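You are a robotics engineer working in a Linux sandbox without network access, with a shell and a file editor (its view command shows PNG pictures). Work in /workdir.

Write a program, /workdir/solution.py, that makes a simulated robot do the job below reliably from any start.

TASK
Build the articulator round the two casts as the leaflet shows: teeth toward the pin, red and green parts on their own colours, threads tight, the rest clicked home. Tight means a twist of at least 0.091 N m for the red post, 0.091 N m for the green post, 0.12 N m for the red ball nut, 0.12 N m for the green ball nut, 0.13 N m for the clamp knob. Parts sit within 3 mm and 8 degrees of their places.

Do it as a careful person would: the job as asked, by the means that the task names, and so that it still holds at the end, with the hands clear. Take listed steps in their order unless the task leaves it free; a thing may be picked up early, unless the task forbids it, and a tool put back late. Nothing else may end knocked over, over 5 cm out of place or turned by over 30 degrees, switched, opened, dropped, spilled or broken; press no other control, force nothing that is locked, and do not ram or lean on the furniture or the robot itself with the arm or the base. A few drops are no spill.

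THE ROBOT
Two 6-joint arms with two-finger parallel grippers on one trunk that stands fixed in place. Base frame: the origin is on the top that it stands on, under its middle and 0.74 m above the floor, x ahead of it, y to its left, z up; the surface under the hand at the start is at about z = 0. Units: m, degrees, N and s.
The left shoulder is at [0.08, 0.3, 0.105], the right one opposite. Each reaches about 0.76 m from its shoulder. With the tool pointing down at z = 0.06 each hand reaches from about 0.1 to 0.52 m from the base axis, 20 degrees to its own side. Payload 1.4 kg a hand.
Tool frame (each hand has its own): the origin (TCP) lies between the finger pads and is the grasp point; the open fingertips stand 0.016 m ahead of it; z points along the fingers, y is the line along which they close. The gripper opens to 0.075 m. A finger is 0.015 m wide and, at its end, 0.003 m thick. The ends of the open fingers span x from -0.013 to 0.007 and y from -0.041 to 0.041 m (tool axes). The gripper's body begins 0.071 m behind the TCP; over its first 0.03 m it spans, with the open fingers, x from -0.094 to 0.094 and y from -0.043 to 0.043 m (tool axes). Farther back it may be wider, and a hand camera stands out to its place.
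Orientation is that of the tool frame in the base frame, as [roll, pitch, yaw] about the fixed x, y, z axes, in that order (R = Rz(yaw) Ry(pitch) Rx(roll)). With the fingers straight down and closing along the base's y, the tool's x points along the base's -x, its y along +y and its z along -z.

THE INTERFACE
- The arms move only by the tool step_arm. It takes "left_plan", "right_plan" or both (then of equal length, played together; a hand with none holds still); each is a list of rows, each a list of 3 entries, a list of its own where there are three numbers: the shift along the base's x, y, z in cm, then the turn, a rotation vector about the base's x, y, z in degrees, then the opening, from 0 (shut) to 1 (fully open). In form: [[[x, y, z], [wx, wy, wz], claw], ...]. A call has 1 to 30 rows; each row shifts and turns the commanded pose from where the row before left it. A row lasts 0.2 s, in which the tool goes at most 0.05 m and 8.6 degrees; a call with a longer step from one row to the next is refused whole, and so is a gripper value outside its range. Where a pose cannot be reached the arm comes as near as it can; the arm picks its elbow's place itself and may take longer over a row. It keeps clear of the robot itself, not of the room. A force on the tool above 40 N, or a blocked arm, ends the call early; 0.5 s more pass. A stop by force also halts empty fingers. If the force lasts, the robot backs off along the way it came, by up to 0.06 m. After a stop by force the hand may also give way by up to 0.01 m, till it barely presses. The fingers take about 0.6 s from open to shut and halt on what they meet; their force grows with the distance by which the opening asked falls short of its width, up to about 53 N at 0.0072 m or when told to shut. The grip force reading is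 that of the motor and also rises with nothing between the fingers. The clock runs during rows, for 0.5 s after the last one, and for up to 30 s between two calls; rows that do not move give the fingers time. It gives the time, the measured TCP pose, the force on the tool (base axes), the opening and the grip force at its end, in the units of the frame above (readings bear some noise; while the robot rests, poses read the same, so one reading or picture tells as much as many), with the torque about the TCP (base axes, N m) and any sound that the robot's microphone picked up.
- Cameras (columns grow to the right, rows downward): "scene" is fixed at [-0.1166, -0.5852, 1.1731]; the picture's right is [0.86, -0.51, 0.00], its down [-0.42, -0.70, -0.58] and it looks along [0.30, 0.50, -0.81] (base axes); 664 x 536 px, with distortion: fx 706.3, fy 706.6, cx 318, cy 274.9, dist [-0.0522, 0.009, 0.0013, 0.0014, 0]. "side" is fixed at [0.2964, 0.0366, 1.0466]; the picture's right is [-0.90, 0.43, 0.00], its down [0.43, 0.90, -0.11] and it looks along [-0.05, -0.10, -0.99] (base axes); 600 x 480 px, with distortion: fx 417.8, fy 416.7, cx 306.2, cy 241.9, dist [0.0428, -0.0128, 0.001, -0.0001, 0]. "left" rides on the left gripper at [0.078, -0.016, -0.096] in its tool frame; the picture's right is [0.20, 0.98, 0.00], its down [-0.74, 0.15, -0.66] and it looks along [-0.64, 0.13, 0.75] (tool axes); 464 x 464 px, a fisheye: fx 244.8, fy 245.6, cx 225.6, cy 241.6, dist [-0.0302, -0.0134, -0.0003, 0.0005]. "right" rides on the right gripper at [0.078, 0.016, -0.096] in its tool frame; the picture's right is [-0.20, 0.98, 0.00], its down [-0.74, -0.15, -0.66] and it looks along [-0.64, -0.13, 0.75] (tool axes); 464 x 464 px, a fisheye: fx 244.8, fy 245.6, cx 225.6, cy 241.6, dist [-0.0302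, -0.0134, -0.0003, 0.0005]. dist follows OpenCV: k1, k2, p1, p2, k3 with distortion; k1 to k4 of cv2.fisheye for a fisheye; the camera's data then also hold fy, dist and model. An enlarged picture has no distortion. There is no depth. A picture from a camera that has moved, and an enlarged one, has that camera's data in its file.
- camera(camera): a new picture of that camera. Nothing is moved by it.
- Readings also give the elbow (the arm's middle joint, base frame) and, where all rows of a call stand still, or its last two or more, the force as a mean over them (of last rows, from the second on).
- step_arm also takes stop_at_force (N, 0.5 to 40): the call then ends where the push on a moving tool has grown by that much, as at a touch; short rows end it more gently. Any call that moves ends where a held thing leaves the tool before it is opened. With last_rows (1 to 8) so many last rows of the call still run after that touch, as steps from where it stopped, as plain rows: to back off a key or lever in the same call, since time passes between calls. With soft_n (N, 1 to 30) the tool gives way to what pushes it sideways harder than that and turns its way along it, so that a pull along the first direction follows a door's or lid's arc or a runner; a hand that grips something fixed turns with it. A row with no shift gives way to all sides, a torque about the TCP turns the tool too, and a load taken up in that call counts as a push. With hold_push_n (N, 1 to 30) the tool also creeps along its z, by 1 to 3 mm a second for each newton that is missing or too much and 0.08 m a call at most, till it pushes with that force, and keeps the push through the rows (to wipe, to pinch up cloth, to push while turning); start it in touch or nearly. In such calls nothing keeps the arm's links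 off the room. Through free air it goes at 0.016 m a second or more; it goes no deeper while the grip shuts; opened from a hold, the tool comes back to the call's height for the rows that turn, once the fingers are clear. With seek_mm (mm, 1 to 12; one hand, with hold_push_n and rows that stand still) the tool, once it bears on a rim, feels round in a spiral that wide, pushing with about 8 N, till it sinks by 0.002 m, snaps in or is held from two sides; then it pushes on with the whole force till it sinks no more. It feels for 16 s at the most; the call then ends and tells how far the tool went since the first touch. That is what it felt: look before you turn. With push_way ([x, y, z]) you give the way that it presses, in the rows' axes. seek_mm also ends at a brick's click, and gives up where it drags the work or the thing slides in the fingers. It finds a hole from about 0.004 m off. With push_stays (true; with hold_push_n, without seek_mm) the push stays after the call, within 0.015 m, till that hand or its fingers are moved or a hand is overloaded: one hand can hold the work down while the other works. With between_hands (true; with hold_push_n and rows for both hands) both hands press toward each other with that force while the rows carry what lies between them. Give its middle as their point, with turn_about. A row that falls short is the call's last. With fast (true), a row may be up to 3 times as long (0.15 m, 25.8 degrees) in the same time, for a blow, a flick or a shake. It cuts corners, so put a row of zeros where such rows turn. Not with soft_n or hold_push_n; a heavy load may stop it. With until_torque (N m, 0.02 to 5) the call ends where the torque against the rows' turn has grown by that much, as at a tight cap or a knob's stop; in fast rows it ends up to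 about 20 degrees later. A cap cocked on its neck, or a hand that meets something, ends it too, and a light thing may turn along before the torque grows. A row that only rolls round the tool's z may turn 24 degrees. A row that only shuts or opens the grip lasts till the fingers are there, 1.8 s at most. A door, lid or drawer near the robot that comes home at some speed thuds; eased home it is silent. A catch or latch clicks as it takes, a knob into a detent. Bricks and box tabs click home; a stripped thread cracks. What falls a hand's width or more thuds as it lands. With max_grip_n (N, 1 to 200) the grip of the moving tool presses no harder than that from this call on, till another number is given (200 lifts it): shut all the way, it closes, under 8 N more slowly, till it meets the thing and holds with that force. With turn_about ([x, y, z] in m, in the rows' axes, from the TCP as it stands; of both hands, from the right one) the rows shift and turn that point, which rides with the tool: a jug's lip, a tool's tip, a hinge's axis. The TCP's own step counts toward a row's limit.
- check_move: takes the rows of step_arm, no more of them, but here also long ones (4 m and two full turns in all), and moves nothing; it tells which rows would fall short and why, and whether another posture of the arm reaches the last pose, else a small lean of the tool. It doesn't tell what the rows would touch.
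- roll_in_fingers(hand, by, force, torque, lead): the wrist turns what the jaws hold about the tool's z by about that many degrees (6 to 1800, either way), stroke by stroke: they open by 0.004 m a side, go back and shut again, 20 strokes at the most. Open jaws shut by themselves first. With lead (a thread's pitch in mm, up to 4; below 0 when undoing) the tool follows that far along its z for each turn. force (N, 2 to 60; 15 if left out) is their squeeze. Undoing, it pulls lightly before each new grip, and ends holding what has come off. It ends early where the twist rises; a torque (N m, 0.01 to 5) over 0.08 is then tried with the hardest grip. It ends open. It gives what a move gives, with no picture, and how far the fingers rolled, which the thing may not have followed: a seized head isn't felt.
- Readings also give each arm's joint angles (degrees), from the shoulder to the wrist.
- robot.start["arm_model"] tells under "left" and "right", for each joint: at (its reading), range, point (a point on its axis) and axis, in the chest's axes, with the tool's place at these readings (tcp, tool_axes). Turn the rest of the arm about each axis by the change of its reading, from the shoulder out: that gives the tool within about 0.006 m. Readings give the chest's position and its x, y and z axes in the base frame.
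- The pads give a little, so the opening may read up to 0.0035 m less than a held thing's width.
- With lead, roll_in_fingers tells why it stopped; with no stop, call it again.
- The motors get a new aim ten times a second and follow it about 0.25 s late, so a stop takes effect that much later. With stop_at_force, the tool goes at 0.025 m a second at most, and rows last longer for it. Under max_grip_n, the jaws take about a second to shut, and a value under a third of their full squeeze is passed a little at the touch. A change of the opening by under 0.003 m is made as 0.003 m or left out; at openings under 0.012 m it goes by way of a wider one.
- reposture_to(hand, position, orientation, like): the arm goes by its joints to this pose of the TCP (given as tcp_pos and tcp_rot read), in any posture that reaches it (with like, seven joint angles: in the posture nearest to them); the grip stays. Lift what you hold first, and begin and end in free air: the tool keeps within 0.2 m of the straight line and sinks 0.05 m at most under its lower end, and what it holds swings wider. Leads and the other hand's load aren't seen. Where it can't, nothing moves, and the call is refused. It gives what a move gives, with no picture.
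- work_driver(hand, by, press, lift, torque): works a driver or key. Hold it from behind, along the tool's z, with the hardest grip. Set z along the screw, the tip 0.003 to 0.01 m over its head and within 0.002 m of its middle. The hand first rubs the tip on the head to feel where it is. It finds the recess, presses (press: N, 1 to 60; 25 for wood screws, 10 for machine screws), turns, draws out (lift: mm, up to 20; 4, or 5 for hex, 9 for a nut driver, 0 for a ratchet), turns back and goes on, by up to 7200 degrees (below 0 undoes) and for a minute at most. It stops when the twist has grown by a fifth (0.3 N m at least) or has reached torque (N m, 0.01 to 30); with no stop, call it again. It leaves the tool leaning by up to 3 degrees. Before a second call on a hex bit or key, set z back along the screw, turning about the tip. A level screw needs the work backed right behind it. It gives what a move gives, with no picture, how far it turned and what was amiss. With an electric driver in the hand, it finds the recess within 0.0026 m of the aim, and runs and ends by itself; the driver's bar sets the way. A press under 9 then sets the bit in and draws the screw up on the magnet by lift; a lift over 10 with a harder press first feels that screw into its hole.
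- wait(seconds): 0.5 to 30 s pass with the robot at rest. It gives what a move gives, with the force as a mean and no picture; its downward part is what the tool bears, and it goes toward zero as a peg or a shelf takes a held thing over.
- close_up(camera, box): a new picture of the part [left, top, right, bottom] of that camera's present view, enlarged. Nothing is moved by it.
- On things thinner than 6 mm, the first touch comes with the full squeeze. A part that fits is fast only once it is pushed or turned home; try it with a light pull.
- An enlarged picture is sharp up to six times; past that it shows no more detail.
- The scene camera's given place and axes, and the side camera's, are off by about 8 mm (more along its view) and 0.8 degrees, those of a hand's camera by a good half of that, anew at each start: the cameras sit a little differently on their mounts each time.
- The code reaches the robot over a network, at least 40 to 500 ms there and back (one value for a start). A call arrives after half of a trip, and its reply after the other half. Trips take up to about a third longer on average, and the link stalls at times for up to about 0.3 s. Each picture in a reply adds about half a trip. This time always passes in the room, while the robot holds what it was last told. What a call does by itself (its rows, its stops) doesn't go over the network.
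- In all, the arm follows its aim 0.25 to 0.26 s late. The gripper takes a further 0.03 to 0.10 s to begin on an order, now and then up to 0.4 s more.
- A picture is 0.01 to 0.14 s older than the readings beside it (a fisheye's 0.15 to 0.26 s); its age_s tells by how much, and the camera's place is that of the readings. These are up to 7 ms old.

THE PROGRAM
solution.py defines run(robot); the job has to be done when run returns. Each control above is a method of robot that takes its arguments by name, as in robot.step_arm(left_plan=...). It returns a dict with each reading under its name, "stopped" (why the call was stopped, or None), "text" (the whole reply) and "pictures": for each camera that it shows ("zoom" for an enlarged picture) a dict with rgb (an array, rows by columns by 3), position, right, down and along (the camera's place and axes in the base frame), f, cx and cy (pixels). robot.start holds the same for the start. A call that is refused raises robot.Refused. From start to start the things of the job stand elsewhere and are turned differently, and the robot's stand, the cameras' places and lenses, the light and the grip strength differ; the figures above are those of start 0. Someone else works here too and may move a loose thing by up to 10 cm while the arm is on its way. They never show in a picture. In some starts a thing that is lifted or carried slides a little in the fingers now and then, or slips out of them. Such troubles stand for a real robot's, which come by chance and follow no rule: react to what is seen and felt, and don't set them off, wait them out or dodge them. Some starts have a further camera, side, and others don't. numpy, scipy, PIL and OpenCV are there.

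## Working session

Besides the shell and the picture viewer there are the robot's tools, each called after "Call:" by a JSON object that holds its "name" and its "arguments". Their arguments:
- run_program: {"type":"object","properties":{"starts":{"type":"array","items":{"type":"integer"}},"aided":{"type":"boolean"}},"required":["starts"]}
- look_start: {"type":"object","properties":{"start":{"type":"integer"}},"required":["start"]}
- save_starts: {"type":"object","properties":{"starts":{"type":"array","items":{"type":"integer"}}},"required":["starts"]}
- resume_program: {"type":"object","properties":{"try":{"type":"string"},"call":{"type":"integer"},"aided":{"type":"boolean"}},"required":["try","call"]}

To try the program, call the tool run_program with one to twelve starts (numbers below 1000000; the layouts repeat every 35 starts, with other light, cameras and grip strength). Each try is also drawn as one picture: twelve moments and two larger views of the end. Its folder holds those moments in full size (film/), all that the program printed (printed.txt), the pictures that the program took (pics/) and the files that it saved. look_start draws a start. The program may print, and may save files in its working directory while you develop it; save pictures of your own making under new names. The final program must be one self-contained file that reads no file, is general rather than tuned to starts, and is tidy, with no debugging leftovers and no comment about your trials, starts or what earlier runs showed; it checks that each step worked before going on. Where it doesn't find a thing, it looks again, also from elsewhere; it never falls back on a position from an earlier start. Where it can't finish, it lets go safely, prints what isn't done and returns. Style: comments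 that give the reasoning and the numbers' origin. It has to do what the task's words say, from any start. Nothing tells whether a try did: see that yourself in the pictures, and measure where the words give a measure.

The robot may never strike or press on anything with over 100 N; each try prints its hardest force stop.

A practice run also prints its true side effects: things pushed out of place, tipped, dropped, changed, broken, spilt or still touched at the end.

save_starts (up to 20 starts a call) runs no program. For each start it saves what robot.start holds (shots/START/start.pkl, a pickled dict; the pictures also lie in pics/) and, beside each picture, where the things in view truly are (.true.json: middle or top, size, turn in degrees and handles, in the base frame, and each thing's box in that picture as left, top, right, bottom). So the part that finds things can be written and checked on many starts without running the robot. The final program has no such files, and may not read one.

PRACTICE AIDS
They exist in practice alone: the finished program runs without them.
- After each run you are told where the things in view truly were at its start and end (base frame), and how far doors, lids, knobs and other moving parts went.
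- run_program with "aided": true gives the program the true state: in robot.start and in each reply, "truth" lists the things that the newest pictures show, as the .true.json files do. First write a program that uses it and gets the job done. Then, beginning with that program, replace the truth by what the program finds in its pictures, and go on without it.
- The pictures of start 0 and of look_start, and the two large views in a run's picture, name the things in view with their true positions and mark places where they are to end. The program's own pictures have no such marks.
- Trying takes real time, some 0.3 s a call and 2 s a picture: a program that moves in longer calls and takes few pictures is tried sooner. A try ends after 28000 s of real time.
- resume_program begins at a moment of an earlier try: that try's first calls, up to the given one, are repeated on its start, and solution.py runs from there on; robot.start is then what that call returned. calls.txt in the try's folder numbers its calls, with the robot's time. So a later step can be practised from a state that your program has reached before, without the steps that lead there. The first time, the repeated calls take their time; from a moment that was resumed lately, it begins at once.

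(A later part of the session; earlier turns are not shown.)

```bash
cd /workdir; cat src/40_view.py src/50_arm.py
```

```text
# ======================================================================================
# Pictures, and fitting shapes to them by their edges.
# ======================================================================================

def ramp(value, low, high):
    return np.clip((value - low) / (high - low), 0, 1)


def sample(image, u, v):
    """Bilinear samples of an image at two equally shaped 2-D arrays of pixel places."""
    return cv2.remap(image, u.astype(np.float32), v.astype(np.float32), cv2.INTER_LINEAR,
                     borderMode=cv2.BORDER_REPLICATE)


def neutral_colour(rgb):
    """The colour that this camera gives to grey: the bench fills most of a whole picture."""
    pixels = rgb.reshape(-1, 3)[::7].astype(float)
    pixels = pixels[pixels.mean(1) > np.percentile(pixels.mean(1), 55)]
    return np.median(pixels / pixels.mean(1, keepdims=True), 0)


def in_sight(eye, points, spheres):
    """Which points have none of the spheres between them and the eye."""
    sights, centres = points - eye, spheres[:, :3] - eye
    along = unit(sights) @ centres.T
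    return ~(((centres ** 2).sum(1) - along ** 2 < spheres[:, 3] ** 2) & (along > 0)
             & (along < np.linalg.norm(sights, axis=1)[:, None])).any(1)


class View:
    """A picture without distortion. It is of use till its camera is next moved."""

    def __init__(self, rgb, focal, centre, camera, neutral, blur=0.7):
        self.focal, self.centre, self.camera = focal, np.asarray(centre, float), camera
        self.size = np.array(rgb.shape[1::-1])
        self.image = cv2.GaussianBlur(rgb.astype(np.float32), (0, 0), blur) / np.float32(neutral)
        self.maps, self.valid, self.blockers = {}, None, np.zeros((0, 4))

    @property
    def T(self):
        return self.camera.T

    def project(self, points):
        local = apply(inv(self.T), points)
        return self.centre + self.focal * local[..., :2] / np.maximum(local[..., 2:], 1e-3)

    def rays(self, pixels):
        """Directions through pixels, scaled to unit depth."""
        flat = (np.asarray(pixels) - self.centre) / self.focal
        return np.concatenate([flat, np.ones_like(flat[..., :1])], -1) @ self.T[:3, :3].T

    def on_level(self, pixels, z):
        rays, eye = self.rays(pixels), self.T[:3, 3]
        return eye + rays * ((z - eye[2]) / np.minimum(rays[..., 2:], -1e-6))

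    def shows(self, pixels, border=3):
        return ((pixels >= border) & (pixels < self.size - 1 - border)).all(-1)

    def unblocked(self, points):
        return in_sight(self.T[:3, 3], points, self.blockers)

    def likeness(self, colour):
        """How well each pixel suits a colour class, from 0 to 1."""
        if "hsv" not in self.maps:
            hue, saturation, value = cv2.split(cv2.cvtColor(self.image, cv2.COLOR_RGB2HSV))
            # Grain gives dark pixels a false colour, so their saturation counts for less.
            self.maps["hsv"] = hue, saturation * value / (value + 10), value
        if colour not in self.maps:
            hue, saturation, value = self.maps["hsv"]
            if colour in PAINTS:
                middle, width, least = PAINTS[colour]
                off = np.abs((hue - middle + 180) % 360 - 180)
                like = ramp(off, 1.5 * width, 0.8 * width) * ramp(saturation, 0.7 * least, 1.3 * least)
            elif colour == BLACK:                       # it may shine nearly as bright as the bench
                like = ramp(saturation, 0.34, 0.18) * ramp(value / np.percentile(value[::4, ::4], 80), 1.0, 0.65)
            elif colour in (WHITE, STEEL):              # the thin shadow beside a part is much darker
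                like = ramp(saturation, 0.34, 0.18) * ramp(value / (cv2.blur(value, (31, 31)) + 1), 0.33, 0.55)
            else:
                like = np.ones_like(hue)
            self.maps[colour] = like.astype(np.float32)
        return self.maps[colour]

    def shade(self):
        """Brightness against that of the bench nearby."""
        if "shade" not in self.maps:
            self.likeness(ANY)
            _, saturation, value = self.maps["hsv"]
            coarse, grey = value[::8, ::8], saturation[::8, ::8] < 0.15
            level = np.median(coarse[grey]) if grey.any() else 128.0
            local = ndimage.median_filter(np.where(grey & (coarse > 0.45 * level), coarse, level), 15)
            self.maps["shade"] = value / (cv2.resize(local.astype(np.float32), value.shape[::-1]) + 1)
        return self.maps["shade"]

    def face_likeness(self, colour):
        """As likeness(), but stricter on black and white: it is for the middle of a face."""
        if colour == BLACK:
            return self.likeness(colour) * ramp(self.shade(), 0.9, 0.7)
        if colour == WHITE:
            return self.likeness(colour) * ramp(self.shade(), 0.6, 0.95)
        return self.likeness(colour)

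    def plain_edges(self):
        """The pixels of edges that have no paint beside them."""
        if "plain" not in self.maps:
            grey = cv2.GaussianBlur(self.image.mean(2), (0, 0), 1.0)
            slope = cv2.magnitude(cv2.Sobel(grey, -1, 1, 0), cv2.Sobel(grey, -1, 0, 1)) / 4 / (grey + 30)
            self.maps["plain"] = ramp(slope, 0.04, 0.08) * cv2.erode(self.likeness(STEEL) + self.likeness(BLACK),
                                                                     np.ones((5, 5))).clip(0, 1)
        return self.maps["plain"]

    def steps(self, colour, lone, shrink):
        """For a coarse search: 16 maps, one for each direction, of how well a place suits an edge that
        has the colour in that direction and, if lone, not in the other. They are shrunk by a factor."""
        def shrunk(image):
            return cv2.resize(image, None, fx=1 / shrink, fy=1 / shrink, interpolation=cv2.INTER_AREA)
        if ("slopes", shrink) not in self.maps:
            image = shrunk(self.image)
            du, dv = (cv2.Sobel(image, -1, 1 - k, k) / 4 / (image.mean(2, keepdims=True) + 30) for k in (0, 1))
            uu, uv, vv = (du * du).sum(2), (du * dv).sum(2), (dv * dv).sum(2)
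            squares = [c * c * uu + 2 * c * s * uv + s * s * vv for c, s in circle(1, 16)[:8].tolist()]
            self.maps["slopes", shrink] = [square / (square + 0.09 ** 2) * ramp(square / (uu + vv + 1e-9), 0.6, 0.9)
                                           for square in squares]
        if (colour, lone, shrink) not in self.maps:
            like, maps = shrunk(self.likeness(colour)), []
            for k, (c, s) in enumerate(circle(1.6, 16)):
                ahead, behind = (cv2.warpAffine(like, np.array([[1, 0, -g * c], [0, 1, -g * s]]), like.shape[::-1])
                                 for g in (1, -1))
                suits = self.maps["slopes", shrink][k % 8] * (0.15 + 0.85 * ahead)
                if lone and colour in PAINTS:
                    suits *= 1 - 0.7 * behind
                maps.append(cv2.GaussianBlur(cv2.dilate(suits, np.ones((3, 3))), (3, 3), 0.8))
            self.maps[colour, lone, shrink] = (np.array(maps) * 255).astype(np.uint8)
        return self.maps[colour, lone, shrink]


def first_hit(bodies, eye, rays):
    """Depth, colour class and body number of what each ray meets first."""
    depth = np.full(len(rays), np.inf)
    colour, number = np.full(len(rays), NONE), np.full(len(rays), -1)
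    directions = unit(rays)
    for n, body in enumerate(bodies):
        T, shape = body.T, body.shape
        middle = apply(T, shape.middle) - eye
        near = np.flatnonzero(middle @ middle - (directions @ middle) ** 2 < shape.radius ** 2)
        if len(near):
            t, piece = shape.cast((eye - T[:3, 3]) @ T[:3, :3], rays[near] @ T[:3, :3])
            nearer = t < depth[near]
            which = near[nearer]
            depth[which], colour[which], number[which] = t[nearer], shape.colours[piece[nearer]], n
    return depth, colour, number


class Edges:
    """Samples, a few pixels apart, of the edges of one body that a view should show."""

    BESIDE = 2.5                                        # px: past the blur of an edge

    def __init__(self, view, body, bodies, spacing=5.0, everywhere=False, blocked=True):
        self.view, self.body, self.swell = view, body, 0.0
        T, camera = body.T, view.T
        eye = camera[:3, 3]
        points, tangents = body.shape.outline((eye - T[:3, 3]) @ T[:3, :3])
        world = apply(T, points)
        pixels = view.project(world)
        along = view.project(world + tangents @ T[:3, :3].T * EDGE_STEP * MM) - pixels
        length = np.linalg.norm(along, axis=1)
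        depth = (world - eye) @ camera[:3, 2]
        self.scale = view.focal / max(depth.mean(), 0.05)           # pixels to the metre
        keep = np.diff(np.floor(np.cumsum(np.minimum(length, spacing)) / spacing), prepend=0) > 0
        keep = np.flatnonzero(keep & (view.shows(pixels) | everywhere) & (depth > 0.02))
        met = first_hit(bodies, eye, view.rays(pixels[keep]))[0]
        keep = keep[(met > depth[keep] - 0.7 * MM) & (view.unblocked(world[keep]) if blocked else True)]
        self.points, self.pixels = points[keep], pixels[keep]
        self.normals = unit(along[keep][:, ::-1] * (1, -1))
        beside = np.r_[self.pixels - self.BESIDE * self.normals, self.pixels + self.BESIDE * self.normals]
        met, colour, number = (a.reshape(2, -1) for a in first_hit(bodies, eye, view.rays(beside)))
        self.colours = colour
        # Where only the shading changes, the light may well hide the edge.
        jump, own = np.diff(np.minimum(met, 9), axis=0)[0], 1.0 * (number == bodies.index(body))
        self.plain = (colour[0] != colour[1]) | (np.abs(jump) > 6 * MM)
        self.outward = np.where(own[0] != own[1], own[0] - own[1], np.sign(jump) * (np.abs(jump) > 3 * MM))
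        self.due = np.where(self.plain, 1.0, 0.25).astype(np.float32)

    def slide(self, shifts, shrink):
        """How well the edges suit the picture when moved by each of the shifts (in shrunk pixels)."""
        painted = np.isin(self.colours, list(PAINTS)) * 2 + (self.colours > ANY)
        side = (painted[1] >= painted[0]).astype(int)
        colours, lone = np.maximum(self.colours[side, np.arange(len(side))], ANY), self.colours[0] != self.colours[1]
        toward = self.normals * (2 * side - 1)[:, None]
        direction = np.round(np.arctan2(toward[:, 1], toward[:, 0]) * 8 / math.pi).astype(int) % 16
        places = np.round((self.pixels + 0.5) / shrink - 0.5).astype(int)
        total = np.zeros(len(shifts), np.float32)
        for colour, alone in set(zip(colours.tolist(), lone.tolist())):
            rows, maps = (colours == colour) & (lone == alone), self.view.steps(colour, alone, shrink)
            u, v = ((places[rows, k, None] + shifts[:, k]).clip(0, maps.shape[2 - k] - 1) for k in (0, 1))
            total += self.due[rows] @ maps[direction[rows, None], v, u]
        return total / (255 * max(self.due.sum(), 1))

    def measure(self, reach):
        """Keeps the three best steps in the picture along each normal, within reach pixels."""
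        view, count = self.view, len(self.points)
        if not count:
            self.offsets = self.quality = np.zeros((0, 3))
            return
        steps = np.arange(-reach - 2, reach + 3)
        u, v = (self.pixels[:, k, None] + self.normals[:, k, None] * steps for k in (0, 1))
        du, dv = -1.5 * self.normals[:, 1:], 1.5 * self.normals[:, :1]
        before, profile, after = (sample(view.image, u + k * du, v + k * dv) for k in (-1, 0, 1))
        sideways = np.linalg.norm(after - before, axis=2)[:, 1:-1] * 2 / 3
        profile = (before + profile + after) / 3
        slope = np.linalg.norm(profile[:, 2:] - profile[:, :-2], axis=2)
        contrast = slope / (profile[:, 1:-1].mean(2) + 30)
        quality = contrast ** 2 / (contrast ** 2 + 0.09 ** 2)       # grain alone gives about 0.03
        quality *= ramp(sideways / (slope + 1e-6), 1.0, 0.45)
        u, v = u[:, 1:-1], v[:, 1:-1]
        for side, sign in ((0, -1), (1, 1)):
            du, dv = (sign * self.BESIDE * self.normals[:, k, None] for k in (0, 1))
            own, other = self.colours[side], self.colours[1 - side]
            for colour in set(own.tolist()) - {NONE, ANY}:
                rows = own == colour
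                # Seen at a glancing angle, as near an outline, paint shines grey; so look farther in too.
                near, *far = (sample(view.likeness(colour), (u + k * du)[rows], (v + k * dv)[rows])
                              for k in (1, 3, max(3, 2 * MM * self.scale / self.BESIDE)))
                quality[rows] *= 0.15 + 0.85 * np.maximum(near, 0.7 * np.maximum(*far))
                rows &= other == NONE
                if colour in PAINTS and rows.any():                 # an outline has that paint on one side only
                    quality[rows] *= 1 - 0.7 * sample(view.likeness(colour), (u - du)[rows], (v - dv)[rows])
        left, here, right = slope[:, :-2], slope[:, 1:-1], slope[:, 2:]
        quality = quality[:, 1:-1] * ((here >= left) & (here > right))
        offsets = steps[2:-2] + 0.5 * (right - left) / np.maximum(2 * here - left - right, 1e-6)
        best = np.argsort(-quality * np.exp(-0.5 * (steps[2:-2] / reach) ** 2), 1)[:, :3]
        self.quality = np.take_along_axis(quality, best, 1)
        self.offsets = np.take_along_axis(offsets, best, 1).clip(-reach - 1, reach + 1)

    def misses(self, tolerance):
        """For the present poses: world points, their misses in pixels, and how far to trust these."""
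        world = apply(self.body.T, self.points)
        moved = ((self.view.project(world) - self.pixels) * self.normals).sum(1)
        misses = self.offsets - moved[:, None]
        trust = self.quality / (1 + ((misses - self.swell) / tolerance) ** 2) ** 2
        best = trust.argmax(1)[:, None]
        return world, np.take_along_axis(misses, best, 1)[:, 0], np.take_along_axis(trust, best, 1)[:, 0]

    def support(self, tolerance=2.0):
        """How much of the edges that must show was found, and how much there is of them."""
        return self.due @ self.misses(tolerance)[2], self.due.sum()

    def equations(self, tolerance):
        """Normal equations for a twist of the body against the camera."""
        world, miss, trust = self.misses(tolerance)
        camera = self.view.T
        local = apply(inv(camera), world)
        scale = self.view.focal / local[:, 2]
        across = (self.normals * local[:, :2]).sum(1) / local[:, 2]
        gradient = (np.c_[self.normals, -across] * scale[:, None]) @ camera[:3, :3].T
        # Blur and the shapes' own errors make a body seem some 0.3 mm fatter or longer than it is, which
        # must not be taken for its being nearer. These two unknowns are eliminated again at the end.
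        spokes = world - world.mean(0)
        swelling = np.c_[self.outward * scale, (gradient * spokes).sum(1) / (spokes.std(0).max() + MM)] * 0.3 * MM
        rows = np.c_[gradient, np.cross(world, gradient), swelling]
        # Rounded corners and the shapes' own errors are alike all along an edge, so a sample counts as
        # good to a pixel or 0.25 mm at best, and no body for more than 60 samples.
        weight = trust * np.where(self.plain, 1, 0.6)
        weight /= max(1, weight.sum() / 60) * np.maximum(max(1, 0.5 * tolerance), 0.25 * MM * scale) ** 2
        matrix, pull = (rows.T * weight) @ rows, (rows.T * weight) @ miss
        solver = np.linalg.inv(matrix[6:, 6:] + np.eye(2))
        self.swell = swelling @ (solver @ pull[6:]).clip(-1.5, 1.5)[:, None]
        return matrix[:6, :6] - matrix[:6, 6:] @ solver @ matrix[6:, :6], pull[:6] - matrix[:6, 6:] @ solver @ pull[6:]


def square_of(reach, step=1):
    line = np.arange(-(reach // step), reach // step + 1) * step
    return np.stack(np.meshgrid(line, line), -1).reshape(-1, 2)


def catch(belief, view, group, bodies):
    """Evidence of where in the picture a group of bodies is, from sliding their edges as far as the
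    first of them is in doubt."""
    body, camera = group[0], view.T
    middle = apply(body.T, body.shape.middle)
    local = apply(inv(camera), middle)
    local[2] = max(local[2], 0.05)
    gradient = np.c_[np.eye(2), -local[:2] / local[2]] @ camera[:3, :3].T * view.focal / local[2]
    doubt = gradient @ belief.doubt(body, view.camera, middle)[:3, :3] @ gradient.T + np.eye(2)
    reach = 3.5 * math.sqrt(np.linalg.eigvalsh(doubt)[1])
    sets = [Edges(view, member, bodies, 8.0) for member in group] if reach > 9 else []
    count = sum(len(edges.points) for edges in sets)
    if count < 8:
        return []
    shrink = int(np.clip(round(0.6 * MM * view.focal / local[2]), 2, 4))
    shifts = square_of(min(int(reach / shrink), 70))
    far = ((shifts @ np.linalg.inv(doubt)) * shifts).sum(1) * shrink ** 2
    shifts, far = shifts[far < 16], far[far < 16]
    scores = sum(edges.slide(shifts, shrink) * len(edges.points) for edges in sets) / count
    shift = shifts[np.argmax(scores - 0.004 * far)] * shrink
    rows = np.c_[gradient, np.cross(middle, gradient)] @ (belief.twists(body) - belief.twists(view.camera))
    return [(rows, np.eye(2) / shrink ** 2, shift / shrink ** 2)]


def fit(belief, view, group, others=(), reach=10, slide=True, rounds=1):
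    """Proposes the belief that lays the edges of a group of bodies on those in a view; others only
    hide them. Returns for each how much of its edges was found, and how much of them should show."""
    bodies = list(group) + [body for body in others if body not in group]
    belief.propose(catch(belief, view, group, bodies) if slide else [])
    for reach in [reach] * rounds + [6] * (reach > 9) + [4, 3]:
        sets = [Edges(view, body, bodies, 5.0 if reach < 8 else 7.0) for body in group]
        for edges in sets:
            edges.measure(reach)
        for tolerance in np.array([0.8, 0.55, 0.4, 0.4]) * reach:
            belief.propose([(belief.twists(edges.body) - belief.twists(view.camera), *edges.equations(tolerance))
                            for edges in sets if len(edges.points)])
    return np.array([edges.support() for edges in sets])


# ======================================================================================
# Moving an arm. Joint angles are true ones, as believed, unless they are called readings.
# ======================================================================================

FULL_OPENING = 0.075
# Fitted to the logged aims, readings and forces of many moves: the stiffness of the joints (N m per
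# radian), how far a sliding joint trails its aim (give or take 0.2 degrees), and how much farther
# joints 2 to 4 do for each N m that they bear.
STIFFNESS = np.array([80, 80, 80, 10, 10, 10])
LAG = np.array([0.53, 0.38, 0.5, 0.72, 0.88, 0.82]) * DEG
LAG_UNDER_LOAD = np.array([0.125, 0.125, 0.45]) * DEG
CLOSE_ENOUGH = np.array([0.06, 0.1, 0.1, 0.07, 0.08, 0.2]) * DEG       # about the readings' noise


def read_pose(reply, side):
    return pose(reply[side + "_tcp_pos"], Rotation.from_euler("xyz", reply[side + "_tcp_rot"], degrees=True).as_matrix())


def joint_line(*stations, step=2 * DEG):
    return np.vstack([stations[0]] + [np.linspace(a, b, 2 + int(np.abs(b - a).max() / step))[1:]
                                      for a, b in zip(stations, stations[1:])])


class Arm:
    def __init__(self, robot, belief, side):
        self.robot, self.belief, self.side = robot, belief, side
        self.aim = read_pose(robot.start, side)         # the commanded pose, which the rows count from
        self.wrist = Wrist(side, inverse(side, self.aim))
        belief.add(self.wrist, Wrist.SPREAD)
        self.camera = Camera(robot, belief, side, self.wrist)
        self.fingers = [Body(finger(way), np.eye(4), self.wrist) for way in (-1, 1)]
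        self.opening, self.load, self.held_width, self.clicks = FULL_OPENING, None, 0.0, 0
        self.partner = None
        self.extra_lags = np.zeros((2, 6))              # learned, for joints that turn backward and forward
        # Turned to its own side and drawn up, it is out of the other's way and of the fixed cameras'.
        self.parking = np.array([95 if side == "left" else -95, -25, 94, 80, 0, 0]) * DEG
        self.note(robot.start)

    def note(self, reply):
        self.reply, self.width = reply, reply[self.side + "_gripper_width"]
        self.force, self.torque = (np.array(reply[self.side + name]) for name in ("_wrist_force", "_torque"))
        self.clicks += any(sound in reply.get("text", "") for sound in ("snap", "click"))
        self.belief.move_arm(self.wrist, inverse(self.side, read_pose(reply, self.side)))
        for body, way in zip(self.fingers, (-1, 1)):
            body.value = pose(Y * way * self.width / 2)

    def spheres(self, q):
        """Its bulk in a posture, without the thin blades of the fingers."""
        fingers = finger_spheres(self.width)
        hand = np.vstack([fingers[fingers[:, 3] > 0.012], hand_spheres(self.side)])
        return np.vstack([placed(forward(self.side, q), hand), link_spheres(self.side, q)])

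    def ends(self, q):
        """The fingers and what they carry, in one posture or a stack of them."""
        spheres = finger_spheres(max(self.width, self.opening))
        if self.load is not None:
            spheres = np.vstack([spheres, placed(self.load.value, self.load.shape.spheres)])
        return placed(forward(self.side, q), spheres)

    def reading_for(self, q):
        return q - self.wrist.error(q - self.wrist.error(q))

    def room(self, q):
        """As joint_room(), for the readings that go with these angles."""
        return joint_room(q - self.wrist.value[:6])

    def send(self, aims, **options):
        """Plays one row for each of the joint aims. Tells whether all of them were carried out."""
        rows, longest = [], 3 if options.get("fast") else 1
        for q in aims:
            T = forward(self.side, np.clip(q, JOINT_LOW, JOINT_HIGH))
            step = difference(T, self.aim)
            count = 1 + int(max(np.linalg.norm(step[:3]) / 0.048, np.linalg.norm(step[3:]) / (8.4 * DEG)) / longest)
            rows += [[(step[:3] * 100 / count).tolist(), (step[3:] / DEG / count).tolist(),
                      self.opening / FULL_OPENING]] * count
            self.aim = T
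        for first in range(0, len(rows), 30):
            self.note(self.robot.step_arm(**{self.side + "_plan": rows[first:first + 30]}, **options))
            self.partner.note(self.reply)               # an arm at rest creeps, by some millimetres a minute
            if self.reply["stopped"] or "out of reach" in self.reply["text"]:
                self.regain_aim()
                return False
        return True

    def regain_aim(self):
        """After a call that ended early the commanded pose is known only if the reply tells of it."""
        reply, self.aim = self.reply, read_pose(self.reply, self.side)
        if "now the measured one" not in reply["text"]:
            try:
                self.note(self.robot.reposture_to(hand=self.side, position=reply[self.side + "_tcp_pos"],
                                                  orientation=reply[self.side + "_tcp_rot"],
                                                  like=reply[self.side + "_joint angles"]))
            except self.robot.Refused:
                pass

    def lead(self):
        return inverse(self.side, self.aim) - self.wrist.reading

    def lag(self, way, q=None):
        """How far the aim must be ahead for the joints to slide in the ways given by signs."""
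        lag = LAG + np.where(way > 0, self.extra_lags[1], self.extra_lags[0])
        lag[1:4] += LAG_UNDER_LOAD * np.abs(weight_torques(self.wrist.reading if q is None else q))
        return way * lag

    def resting_lead(self):
        """The lead that is farthest from making any joint slide."""
        return (self.lag(np.ones(6)) + self.lag(-np.ones(6))) / 2

    def learn_lags(self, turned):
        """Friction differs with the start, the posture and the load. In free air a joint that has just
        turned shows its lag, and one that has not shows how large that is at least."""
        for row, way in enumerate((-1, 1)):
            excess = way * (self.lead() - self.lag(np.full(6, way)))
            self.extra_lags[row] += np.where(turned * way > 0.2 * DEG, 0.6 * excess, np.maximum(excess, 0))
        self.extra_lags = self.extra_lags.clip(-1.2 * LAG, 1.5 * LAG)

    def follow(self, path, speed=0.045, push=None, **options):
        """Moves along a dense joint path, speed metres a row at most and gently at both ends. With push,
        a point and a force, the hand is in touch with something."""
        readings = np.array([self.wrist.reading] + [self.reading_for(q) for q in path[1:]])
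        poses = forward(self.side, readings)
        steps = np.array([difference(b, a) for a, b in zip(poses, poses[1:])])
        # The longest turn of a row, 8.6 degrees, counts as much as its longest shift, 0.05 m.
        lengths = np.maximum(np.linalg.norm(steps[:, :3], axis=1), np.linalg.norm(steps[:, 3:], axis=1) / 3.1) + 1e-9
        gone = np.cumsum(lengths) - lengths / 2
        rows = np.r_[0, np.cumsum(lengths / np.minimum(speed, 0.004 + 0.7 * np.minimum(gone, lengths.sum() - gone)))]
        times = np.linspace(0, rows[-1], 2 + int(rows[-1]))
        readings = np.stack([np.interp(times, rows, column) for column in readings.T], 1)
        aims, way, run = [], np.zeros(6), np.zeros(6)
        for before, after in zip(readings, readings[1:]):
            way = np.where(np.abs(after - before) > 0.02 * DEG, np.sign(after - before), way)
            run = np.maximum(run * way, 0) * way + after - before
            aims.append(after + self.lag(way, after) + (self.bias_for(*push, after + self.wrist.error(after)) if push else 0))
        done = self.send(aims + aims[-1:], **options)
        if done and not push:
            self.learn_lags(run + self.wrist.reading - readings[-1])
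        return done

    def line_to(self, T):
        """The joint path that takes the tool straight to T, leaning it only where it must."""
        start = self.wrist.T
        step = difference(T, start)
        count = 2 + int(max(np.linalg.norm(step[:3]) / (3 * MM), np.linalg.norm(step[3:]) / (2 * DEG)))
        poses = np.array([nudged(start, step * share) for share in np.linspace(0, 1, count)])
        path = inverse(self.side, poses)
        if self.room(path[1:]).min() < 0:
            path = np.where(self.room(path)[:, None] < 0, inverse_leaning(self.side, poses), path)
        if np.isnan(path).any():
            raise Setback("the arm does not reach")
        return path

    def point_jacobian(self, point, q=None):
        q = self.wrist.q if q is None else q
        matrix = jacobian(self.side, q)
        matrix[:3] += np.cross(matrix[3:].T, point - forward(self.side, q)[:3, 3]).T
        return matrix

    def fine_turns(self, point, shift, turn):
        """The turns of four joints that shift a point of the hand and turn it about the vertical. Joint 2
        makes the last way down; the others are the wrist's, which run smoothly, unless it leans far."""
        matrix, options = self.point_jacobian(point)[[0, 1, 2, 5]], []
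        for joints, price in (([1, 3, 4, 5], 1), ([1, 2, 4, 5], 3), ([0, 1, 3, 5], 3), ([0, 1, 2, 5], 5)):
            solver = np.linalg.pinv(matrix[:, joints])
            turns = np.zeros(6)
            turns[joints] = solver @ np.r_[shift, turn]
            options.append((price * np.linalg.norm(solver[:, :3]), turns))
        return min(options, key=lambda option: option[0])[1]

    def bias_for(self, point, force, q=None):
        """How far the aim must lie beyond the joints for a point of the hand to exert a force."""
        return self.point_jacobian(point, q)[:3].T @ force / STIFFNESS

    def creep(self, turns):
        """Turns joints by small angles, watching the readings; the others are left at rest."""
        goal, way = self.wrist.reading + turns, np.sign(turns)
        for _ in range(4):
            before = self.wrist.reading
            way *= (goal - before) * way > CLOSE_ENOUGH
            if not way.any():
                break
            self.send([np.where(way, goal + self.lag(way), before + self.resting_lead())] * 2)
            self.learn_lags(self.wrist.reading - before)
        self.relax()

    def sink(self, angle, bias=0.0):
        """Lowers the hand by joint 2 alone, so that friction holds the others where they were set."""
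        second = np.eye(6)[1]
        start = self.wrist.reading + np.where(second, self.lag(second * np.sign(angle)), self.resting_lead())
        aims = [start + second * angle * share for share in np.linspace(0, 1, 3 + int(abs(angle) / (0.5 * DEG)))[1:]]
        return self.send(aims + [aims[-1] + bias / 2, aims[-1] + bias])

    def relax(self):
        self.send([self.wrist.reading + self.resting_lead()])

    def ease_off(self):
        """Takes a push away gently, so that the hand does not spring."""
        rest = self.resting_lead()
        self.send([self.wrist.reading + rest + (self.lead() - rest) * share for share in (0.7, 0.4, 0.1, -0.1)])
        self.relax()

    def set_grip(self, opening, **options):
        self.opening = float(opening)
        return self.send([inverse(self.side, self.aim)], **options)
```

```bash
cd /workdir; cat src/60_find.py src/62_room.py src/64_bench.py
```

```text
# ======================================================================================
# Finding parts. A picture is redrawn as if the camera looked straight down, so that a part looks
# much the same wherever it lies, and the edges of each way that it can lie are slid over it.
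# ======================================================================================

PLAN_SCALE = 0.7 * MM                                   # per pixel on the bench


def from_above(view, centre, half):
    """The square round a point of the bench, as the same eye would see it looking straight down."""
    eye, size = view.T[:3, 3], round(2 * half / PLAN_SCALE)
    camera = Node(inv(view.T) @ pose(eye, TOOL_DOWN), view.camera)
    focal = eye[2] / PLAN_SCALE
    middle = size / 2 - ((centre - eye) @ TOOL_DOWN)[:2] / PLAN_SCALE
    grid = np.stack(np.meshgrid(np.arange(size), np.arange(size)), -1)
    ground = eye + np.dstack([(grid - middle) / focal, np.ones((size, size))]) @ TOOL_DOWN * eye[2]
    source = view.project(ground.reshape(-1, 3)).reshape(size, size, 2)
    above = View(sample(view.image, source[..., 0], source[..., 1]), focal, middle, camera, 1.0, blur=0.4)
    coarse = ground[::6, ::6]
    seen = view.unblocked(coarse.reshape(-1, 3)).reshape(coarse.shape[:2]) & (coarse[..., 0] > BENCH_EDGE)
    above.valid = view.shows(source) & (cv2.resize(seen.astype(np.uint8), (size, size)) > 0)
    return above


def silhouette(project, bodies, shape, margin):
    """The pixels of a picture of that shape which bodies cover, grown by a margin."""
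    mask = np.zeros(shape, np.uint8)
    for body in bodies:
        T = body.T
        for corners in body.shape.corners:
            cv2.fillConvexPoly(mask, cv2.convexHull(project(apply(T, corners)).round().astype(np.int32)), 1)
    return cv2.dilate(mask, np.ones((2 * margin + 1, 2 * margin + 1))) > 0


def colour_match(view, body, others):
    """How well the faces of a body, away from their edges, have the colours that they should."""
    corners = view.project(apply(body.T, body.shape.hull))
    low, high = corners.min(0).clip(0, view.size - 9), corners.max(0).clip(9, view.size)
    step = max(1.5, math.sqrt(np.prod(high - low)) / 24)
    u, v = np.meshgrid(np.arange(low[0], high[0], step), np.arange(low[1], high[1], step))
    _, colours, numbers = first_hit([body, *others], view.T[:3, 3], view.rays(np.c_[u.ravel(), v.ravel()]))
    colours = np.where(numbers == 0, colours, NONE).reshape(u.shape)
    total = weight = 0.0
    for colour in set(colours.ravel().tolist()) - {NONE, ANY}:
        inside = ndimage.binary_erosion(colours == colour)
        if inside.sum() > 3:                            # small faces count for more than their area
            total += math.sqrt(inside.sum()) * sample(view.face_likeness(colour), u, v)[inside].mean()
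            weight += math.sqrt(inside.sum())
    return total / weight if weight else 0.0


def suggestions(above, part, rests, free):
    """Poses of a part that suit a picture from above, the best first. Its middle is sought only where
    the free pixels hold enough of its colour, or of edges if it is as grey as the bench."""
    shape, found = part.shape, []
    shrink = 2 if shape.radius < 0.055 else 4
    content = above.plain_edges() if part.colour in (WHITE, STEEL) else above.face_likeness(part.colour)
    size = round(min(1.5 * shape.radius, 0.035) / PLAN_SCALE) | 1
    likely = (cv2.blur(content * free, (size, size)) > 0.07) & above.valid
    places = np.argwhere(likely[::shrink, ::shrink])[:, ::-1]
    for up in rests if len(places) else ():
        upright = abs(up[2]) > 0.999
        turn = 2 * math.pi / (part.spins if upright else 1)
        # Its rim turns by no more than the edge maps forgive, which is two of their pixels either way.
        count = 1 if upright and part.spins == ROUND else round(turn * shape.radius / (4.5 * shrink * PLAN_SCALE))
        # Over a window this wide, parallax moves its top against its foot by no more than that either.
        window = min(0.25, 6 * shrink * PLAN_SCALE * above.T[2, 3] / np.ptp(shape.hull @ up))
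        windows = (places - places.min(0)) * shrink * PLAN_SCALE // window
        for number in np.unique(windows, axis=0):
            here = places[(windows == number).all(1)]
            middle = (here.min(0) + here.max(0)) // 2
            for T in part.resting(up, np.arange(count) * turn / count):
                mark = apply(T, shape.middle_of(part.colour))
                body = Body(shape, shifted(T, above.on_level(middle * shrink, mark[2]) - mark))
                scores = Edges(above, body, [body], 3.0 * shrink, everywhere=True).slide(here - middle, shrink)
                for _ in range(2):
                    best = here[scores.argmax()]
                    found.append((scores.max(), shifted(T, above.on_level(best * shrink, mark[2]) - mark)))
                    scores[np.abs(here - best).max(1) * shrink * PLAN_SCALE < 0.015] = 0
    found.sort(key=lambda item: -item[0])
    kept = []                                           # no more than three tries at one place
    for score, T in found:
        middle = apply(T, shape.middle)
        if score > max(0.3, 0.6 * found[0][0]) and sum(np.linalg.norm(middle - other) < 0.015 for other in kept) < 3:
            kept.append(middle)
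            yield T


def lies_flat(T):
    return np.abs(T[2, :3]).max() > 0.99


def free_spread(T, place, height):
    """Standard deviations for a part that rests on something. One that leans may lean more or less."""
    return [place, place, height] + [(0.5 if lies_flat(T) else 9) * DEG] * 2 + [8 * DEG]


def lowest_of(part, T):
    return apply(T, part.shape.hull)[:, 2].min()


def slid_to(view, part, T, level):
    """The pose that looks the same in a view, but rests on a surface at that level."""
    sight = view.T[:3, 3] - apply(T, part.shape.middle)
    return shifted(T, sight / sight[2] * (level - lowest_of(part, T)))


def trial(view, part, T, others):
    """Fits a part by itself, from a pose. Returns a score from 0 to 1, and the pose."""
    belief, body = Belief(), Body(part.shape, T)
    belief.add(body, free_spread(T, 2 * MM, 4 * MM))
    (found, count), = fit(belief, view, [body], others, reach=8, slide=False)
    if found < 0.25 * count:
        return 0.0, T
    whole = Edges(view, body, [body], everywhere=True, blocked=False).due.sum()
    score = found / (0.6 * count + 0.4 * whole + 4) * colour_match(view, body, others)
    return score, slid_to(view, part, body.T, lowest_of(part, T))


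# ======================================================================================
# What else is on the bench. Nothing is known of it but that it is not bare bench: wherever a camera
# sees bare bench, the line of sight is empty, and the rest of the room counts as taken.
# ======================================================================================

BENCH_EDGE = -0.05                                      # the bench begins just behind the arms' plates
TALLEST = 0.16                                          # of the other tools on it, by the scene pictures


def wide_parts(mask, area):
    """The faces of things are smooth too, but they are small and their edges cut them off."""
    mask = cv2.morphologyEx(mask, cv2.MORPH_OPEN, np.ones((3, 3)))
    _, labels, stats, _ = cv2.connectedComponentsWithStats(mask, connectivity=4)
    return mask * (stats[labels, cv2.CC_STAT_AREA] > area)


class Room:
    CELL, LEVEL, TOP = 4 * MM, 8 * MM, 0.4
    LOW, HIGH = np.array([-0.2, -0.95]), np.array([0.9, 0.95])

    def __init__(self):
        self.shape = tuple(((self.HIGH - self.LOW) / self.CELL).round().astype(int))
        self.grid = (np.dstack(np.indices(self.shape)) + 0.5) * self.CELL + self.LOW
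        self.levels = np.arange(0, self.TOP, self.LEVEL)
        self.glimpses, self.heights, self.taken, self.field = [], np.zeros(self.shape), np.zeros(self.shape, bool), None

    def cells(self, points):
        return (points[..., :2] - self.LOW) / self.CELL - 0.5

    def glimpse(self, camera, rgb, blockers):
        """Keeps the smooth grey pixels of a whole picture, till the cameras are calibrated."""
        image = cv2.GaussianBlur(rgb.astype(np.float32) / np.float32(camera.neutral), (0, 0), 1.0)
        grey = image.mean(2)
        slope = cv2.magnitude(cv2.Sobel(image, -1, 1, 0), cv2.Sobel(image, -1, 0, 1)).max(2) / 8 / (grey + 25)
        bare = (slope < 0.02) & (np.ptp(image, axis=2) < 0.16 * (grey + 15)) & (grey > 0.2 * np.percentile(grey, 80))
        reading = camera.wrist and camera.wrist.reading
        self.glimpses.append((camera, reading, bare.astype(np.uint8), blockers))

    def bare_ground(self, glimpse, bodies):
        """The eye of a glimpse, the cells in its view, and those where it saw bench or a known body."""
        camera, reading, bare, blockers = glimpse
        T = camera.mount.value
        if reading is not None:
            T = forward(camera.name, reading + camera.wrist.error(reading)) @ T
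        eye = T[:3, 3]
        local = apply(inv(T), at_height(self.grid.reshape(-1, 2), 0)).reshape(*self.shape, 3)
        pixels = camera.pixels(local[..., :2] / np.maximum(local[..., 2:], 1e-3)).astype(np.float32)

        def shadow(points):
            return self.cells(eye + (points - eye) * eye[2] / np.maximum(eye[2] - points[:, 2:], 0.02))[:, ::-1]
        shown = (local[..., 2] > 0.3 * np.linalg.norm(local, axis=2)) & ((pixels > 0) & (pixels < camera.size)).all(2)
        shown = shown.astype(np.uint8)
        for sphere in blockers[blockers[:, 2] + blockers[:, 3] < eye[2]]:
            rim = sphere[:3] + at_height(circle(sphere[3], 8), 0) @ swing(Z, unit(sphere[:3] - eye)).T
            cv2.fillConvexPoly(shown, cv2.convexHull(shadow(rim).round().astype(np.int32)), 0)
        seen = shown & (cv2.remap(bare, pixels, None, cv2.INTER_NEAREST) | silhouette(shadow, bodies, self.shape, 2))
        return eye, shown, wide_parts(seen, 0.02 / self.CELL ** 2)

    def carve(self, bodies):
        """Works out how high things may stand in each cell."""
        grounds = [self.bare_ground(glimpse, bodies) for glimpse in self.glimpses]
        shown, seen = (sum(ground[k].astype(float) for ground in grounds) for k in (1, 2))
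        # The blank parts of a leaflet look like bench too, but in another place from each eye.
        x, y = np.moveaxis(self.grid, -1, 0)
        floor = wide_parts(np.uint8(seen >= np.maximum((0.3 + 0.22 * ramp(x, 0.36, 0.42)) * shown, 1)), 0.1 / self.CELL ** 2)
        votes = np.zeros((len(self.levels),) + self.shape, np.uint8)
        for eye, _, bare in grounds:
            for level, z in enumerate(self.levels[self.levels < 0.85 * eye[2]]):
                scale = 1 - z / eye[2]
                shrinking = np.c_[scale * np.eye(2), (1 - scale) * self.cells(eye)[::-1]]
                votes[level] += cv2.warpAffine(bare & floor, shrinking, self.shape[::-1], flags=cv2.INTER_NEAREST)
        empty = votes >= 2
        heights = np.where(empty.any(0), self.levels[empty.argmax(0)], self.TOP)
        # No line of sight passes over the leaflets at the back, behind whose foot no bench shows for
        # 0.12 m. They lean away by 30 degrees or so, and are far wider than any gap in that foot.
        hidden = np.array([floor[row - 1] & ~floor[row:row + 30].any(0) for row in range(len(x))]) & (x > 0.37)
        foot = ndimage.grey_opening(np.where(hidden.any(0), x[hidden.argmax(0), 0], 0.6), 20)
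        heights = np.where(x > foot - 0.01, np.maximum(2.2 * (x - foot), 0), np.minimum(heights, TALLEST))
        # Slivers are the shadows of known parts, and the robot's own stand has a shape of its own.
        self.taken = cv2.morphologyEx(np.uint8(heights > 0), cv2.MORPH_OPEN, np.ones((3, 3))) > 0
        stand = (x < 0) | (np.hypot(x, y) < 0.09) | (x < 0.125) & (np.abs(np.abs(y) - 0.3) < 0.125)
        self.heights = np.where(x < 0.125, np.minimum(heights, 0.03), heights) * (self.taken & ~stand)
        self.forget(bodies)

    def outline(self, bodies, margin):
        return silhouette(lambda points: self.cells(points)[:, ::-1], bodies, self.shape, margin)

    def forget(self, parts):
        """Takes known parts and their shadows off the map, and works out the distances from the rest."""
        known = self.outline(parts, 1) & (self.heights < 0.07) | self.outline(parts, 3) & (self.heights < 0.02)
        self.heights[known], self.taken[known] = 0, False
        flat = np.array([cv2.distanceTransform((self.heights <= z).astype(np.uint8), cv2.DIST_L2, 5) for z in self.levels])
        squares = (np.minimum(flat, 25) * self.CELL) ** 2
        for level in range(len(flat) - 1, 0, -1):
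            for drop in range(2, min(level, 12) + 1):
                np.minimum(squares[level], squares[level - drop] + ((drop - 1) * self.LEVEL) ** 2, out=squares[level])
            np.minimum(squares[level], squares[level - 1], out=squares[level])
        self.field = np.sqrt(squares).astype(np.float16)

    def distance(self, points):
        if self.field is None:
            return points[..., 2]
        cells = self.cells(points).round().astype(int).clip(0, np.subtract(self.shape, 1))
        level = (points[..., 2] / self.LEVEL).round().astype(int).clip(0, len(self.field) - 1)
        return np.minimum(points[..., 2], self.field[level, cells[..., 0], cells[..., 1]])


# ======================================================================================
# The bench: all that is known of the parts, kept up to date by looking.
# ======================================================================================

LIKELY, SURE = 0.33, 0.5                                # true parts score 0.5 to 0.85, look-alikes under 0.4
FOUND = 0.36                                            # the share of its edges that shows a part to be there
TILE = 0.12                                             # half the side of a square that one picture covers
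TILES = [np.array([x, y, 0]) for x in (0.045, 0.215, 0.385, 0.53) for y in np.linspace(-0.595, 0.595, 8)]
SHYNESS = 0.02                                          # the robot keeps its fingers this much farther from itself
CAP = 0.02                                              # clearances beyond this are of no interest


def square_around(half):
    return at_height(square_of(1)[[0, 2, 6, 8]] * half, 0)


class Bench:
    def __init__(self, robot):
        self.robot, self.belief, self.room = robot, Belief(), Room()
        self.arms = [Arm(robot, self.belief, side) for side in SIDES]
        self.arms[0].partner, self.arms[1].partner = self.arms[::-1]
        self.fixed = [Camera(robot, self.belief, name) for name in robot.start["pictures"] if name not in SIDES]
        self.parts = kit()
        self.frame, self.rack = self.parts[0], Part("rack", rack(), WOOD, (0, 0, 0))
        # Big parts are sought first, since they calibrate the camera and carry or hide small ones.
        self.things = sorted(self.parts + [self.rack], key=lambda part: (part.small, -part.shape.radius))

    def located(self, but=()):
        return [part for part in self.things if (self.frame if part.home else part).score >= LIKELY and part not in but]

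    def missing(self):
        return [part for part in self.things if part.score < SURE and not part.home]

    def bodies(self, but=()):
        return self.located(but) + [body for arm in self.arms for body in arm.fingers]

    def assembly(self, but=()):
        return [part for part in self.parts if part.home and part not in but]

    def blockers(self, camera):
        """The spheres of the robot that may stand in a camera's way. Fingers have shapes of their own."""
        return np.vstack([STAND_SPHERES, PLATE_SPHERES] + [
            placed(arm.wrist.T, PALM_SPHERES) if camera is arm.camera else arm.spheres(arm.wrist.q) for arm in self.arms])

    def look(self, camera, points, margin=0.0):
        view = camera.look(points, margin)
        if view is not None:
            view.blockers = self.blockers(camera)
        return view

    def glimpse(self, camera):
        rgb = self.robot.camera(camera=camera.name)["pictures"][camera.name]["rgb"]
        self.room.glimpse(camera, rgb, np.vstack([self.blockers(camera)] + [
            placed(arm.wrist.T, finger_spheres(arm.width)) for arm in self.arms]))

    def observe(self, view, group, least=FOUND, **options):
        """Fits a group of bodies to a view, and believes the result if enough of their edges is found.
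        Returns the share found, or None where too little of them is in view to tell."""
        found, count = fit(self.belief, view, group, self.bodies(), **options).sum(0)
        share = found / max(count, 1) * (self.belief.surprise() < 5)
        if count >= 14 and share >= least:
            self.belief.accept()
        else:
            self.belief.reject()
        return share if count >= 14 else None

    def admit(self, view, part, T, score):
        """Takes a pose for a part that was found in a view, and forgets any other."""
        for twin in self.located([part]):
            if twin.name == part.name and np.linalg.norm(twin.T[:3, 3] - T[:3, 3]) < 0.02:
                return
        part.parent, part.value, part.score = None, T, score
        self.belief.add(part, free_spread(T, 0.1, 2 * MM if part.small else 0.5 * MM))
        self.observe(view, [part], least=0.1, reach=5, slide=False)

    def recheck(self, view):
        """Fits the parts that a view should show, and doubts the loose ones that it does not."""
        shown = [part for part in self.located() if part.parent in (None, self.frame) and
                 view.shows(view.project(apply(part.T, part.shape.hull))).mean() > (0.9 if part.small else 0.5)]
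        # All together they place the camera more surely than any one of them does.
        sure = [part for part in shown if part.score >= SURE or part.home]
        if sure and (self.observe(view, sure, least=0.5, rounds=2) or 1) < 0.5 and len(sure) > 2:
            self.doubt_camera(view.camera)
            self.observe(view, sure, least=0.5, rounds=2)
        for part in shown:
            if not part.home:
                self.belief.loosen(part, [1.5 * MM, 1.5 * MM, 0, 0, 0, 1 * DEG])
                share = self.observe(view, [part])
                if share is not None:
                    part.score += 0.4 * (share * colour_match(view, part, self.bodies([part])) - part.score)

    def doubt_camera(self, camera):
        """For when pictures disagree with what was believed: a wrong fit may have misled the filter."""
        if camera.wrist is None:
            self.belief.loosen(camera.mount, np.repeat([4 * MM, 0.4 * DEG], 3))
        else:
            self.belief.loosen(camera.wrist, 0.5 * Wrist.SPREAD)

    def search(self, view, centre, parts, thorough=False):
        """Looks for parts in the square round a point of the bench."""
        above = from_above(view, centre, TILE)
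        for part in parts:
            grey = part.colour in (WHITE, STEEL)
            alike = [other for other in self.located([part]) if other.score >= SURE and not thorough
                     and (grey or part.colour in other.shape.colours)]
            free = above.valid & ~silhouette(above.project, alike, above.valid.shape, 3)
            poses = suggestions(above, part, part.rests if thorough else part.rests[:part.usual], free)
            for T in itertools.islice(poses, 10 if thorough else 5):
                T = self.lifted_clear(view, part, T)
                score, T = trial(view, part, T, self.bodies([part]))
                score *= 0.85 ** sum(np.linalg.norm(dud - T[:3, 3]) < 0.02 for dud in part.duds)
                if score > max(part.score + 0.03, LIKELY):
                    self.admit(view, part, T, score)
                if part.score > 0.62:
                    break

    def lifted_clear(self, view, part, T):
        """A small part that seems to lie within a big one really lies on it, nearer to the eye."""
        middle = apply(T, part.shape.middle)
        slant = (view.T[:3, 3] - middle) / (view.T[2, 3] - middle[2])
        carriers = [other for other in self.located([part]) if not other.small]
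        for rise in (0.016, 0.013, 0.010, 0.008) if part.small else ():
            level = self.level_under(middle + slant * rise, carriers, rise + 0.003)
            if abs(level - rise) < 1.4 * MM:
                return slid_to(view, part, T, level)
        return T

    @staticmethod
    def level_under(point, bodies, height):
        """The height of the first surface that lies under a point, from that height down."""
        return max(0.0, height - first_hit(bodies, np.r_[point[:2], height], -Z[None])[0][0])

    def allow_for_nudge(self, part):
        """Whatever stands loose may have been pushed a little since it was last seen."""
        self.belief.loosen(part, [3 * MM, 3 * MM, 0, 0, 0, 2 * DEG])

    def rest_on_support(self, part):
        """A part that seems to end just above or below a surface rests on it."""
        corners = apply(part.T, part.shape.hull)
        lowest = corners[corners[:, 2].argmin()]
        gap = self.level_under(lowest, self.located([part]), lowest[2] + 4 * MM) - lowest[2]
        if abs(gap) < 3.5 * MM:
            self.belief.state(part, lowest, Z, gap, 0.5 * MM)

    def touching(self, part, shift, reach):
        """The loose parts that come within reach of a part when they are shifted, the nearest first."""
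        gaps = [(part.shape.distance(apply(inv(part.T) @ shifted(other.T, shift), other.shape.spheres[:, :3])).min(), other)
                for other in self.located([part]) if other.parent is None and other.grips is not None
                and (reach or other.small and not part.small)]
        return [other for gap, other in sorted(gaps, key=lambda item: item[0]) if gap < reach]

    def settle(self, part, height=0.0):
        """Takes a part to sit on the articulator, at that height over its seat."""
        part.parent, part.value = self.frame, shifted(part.seat, Z * height)
        play = 0.7 * MM if part.loose else 0.2 * MM
        self.belief.add(part, [play, play, 0.3 * MM + abs(height) / 3, 0.2 * DEG, 0.2 * DEG, play / 0.04])

    def start_afresh(self):
        """Pictures from one place err alike, so they must not add up to a false certainty."""
        self.belief.loosen(self.frame, [1 * MM, 1 * MM, 0, 0, 0, 0.7 * DEG])
        for part in self.assembly([self.frame]):
            self.settle(part)

    def clearance(self, spheres, but=()):
        """The least distance from each list of spheres to the bench and all on it, up to CAP."""
        flat = spheres.reshape(-1, 4)
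        points, radii = flat[:, :3], flat[:, 3]
        gaps = np.minimum(self.room.distance(points) - radii, CAP)
        for body in self.located(but):
            T, shape = body.T, body.shape
            near = np.flatnonzero(((points - apply(T, shape.middle)) ** 2).sum(1) < (shape.radius + radii + CAP) ** 2)
            local = apply(inv(T), points[near])
            outside = np.linalg.norm(np.maximum(np.maximum(shape.low - local, local - shape.high), 0), axis=1)
            close = outside < radii[near] + CAP
            near = near[close]
            if len(near):
                gaps[near] = np.minimum(gaps[near], np.maximum(shape.distance(local[close]), outside[close] - 1e-9) - radii[near])
        return gaps.reshape(spheres.shape[:-1]).min(-1)

    def robot_besides(self, arm, q):
        """The spheres of the stand, and of the other arm in a posture."""
        return np.vstack([STAND_SPHERES, PLATE_SPHERES, arm.partner.spheres(q)])

    def arm_clearances(self, arm, q, ends, robot, but):
        """For a stack of postures and the spheres of the fingers in them: how far the hand and the links
        are from all things, how far from the robot, and how far the fingers are from the robot."""
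        hand, links = placed(forward(arm.side, q), hand_spheres(arm.side)), link_spheres(arm.side, q)
        outer = np.concatenate([hand, links[:, 4:]], 1)

        def from_own(spheres, first, last):
            return (np.linalg.norm(spheres[:, :, None, :3] - links[:, None, first:last, :3], axis=3)
                    - spheres[:, :, None, 3] - links[:, None, first:last, 3]).min((1, 2))
        return (self.clearance(outer, but), np.minimum(from_own(hand, 2, 10), gap_between(outer, robot)),
                np.minimum(from_own(ends[:, ::3], 0, 7), gap_between(ends, robot)))

    def moving_clearances(self, arm, q):
        """For a stack of postures: how far an arm and its load are from all things, and how far from
        where the robot would stop them for its own sake."""
        other, ends = arm.partner, arm.ends(q)
        robot = np.vstack([self.robot_besides(arm, other.wrist.q), other.ends(other.wrist.q)])
        things, own, fingers = self.arm_clearances(arm, q, ends, robot, [arm.load])
        return np.array([np.min([things, own, fingers, self.clearance(ends, [arm.load])], 0),
                         np.minimum(fingers - SHYNESS, CAP)])
```

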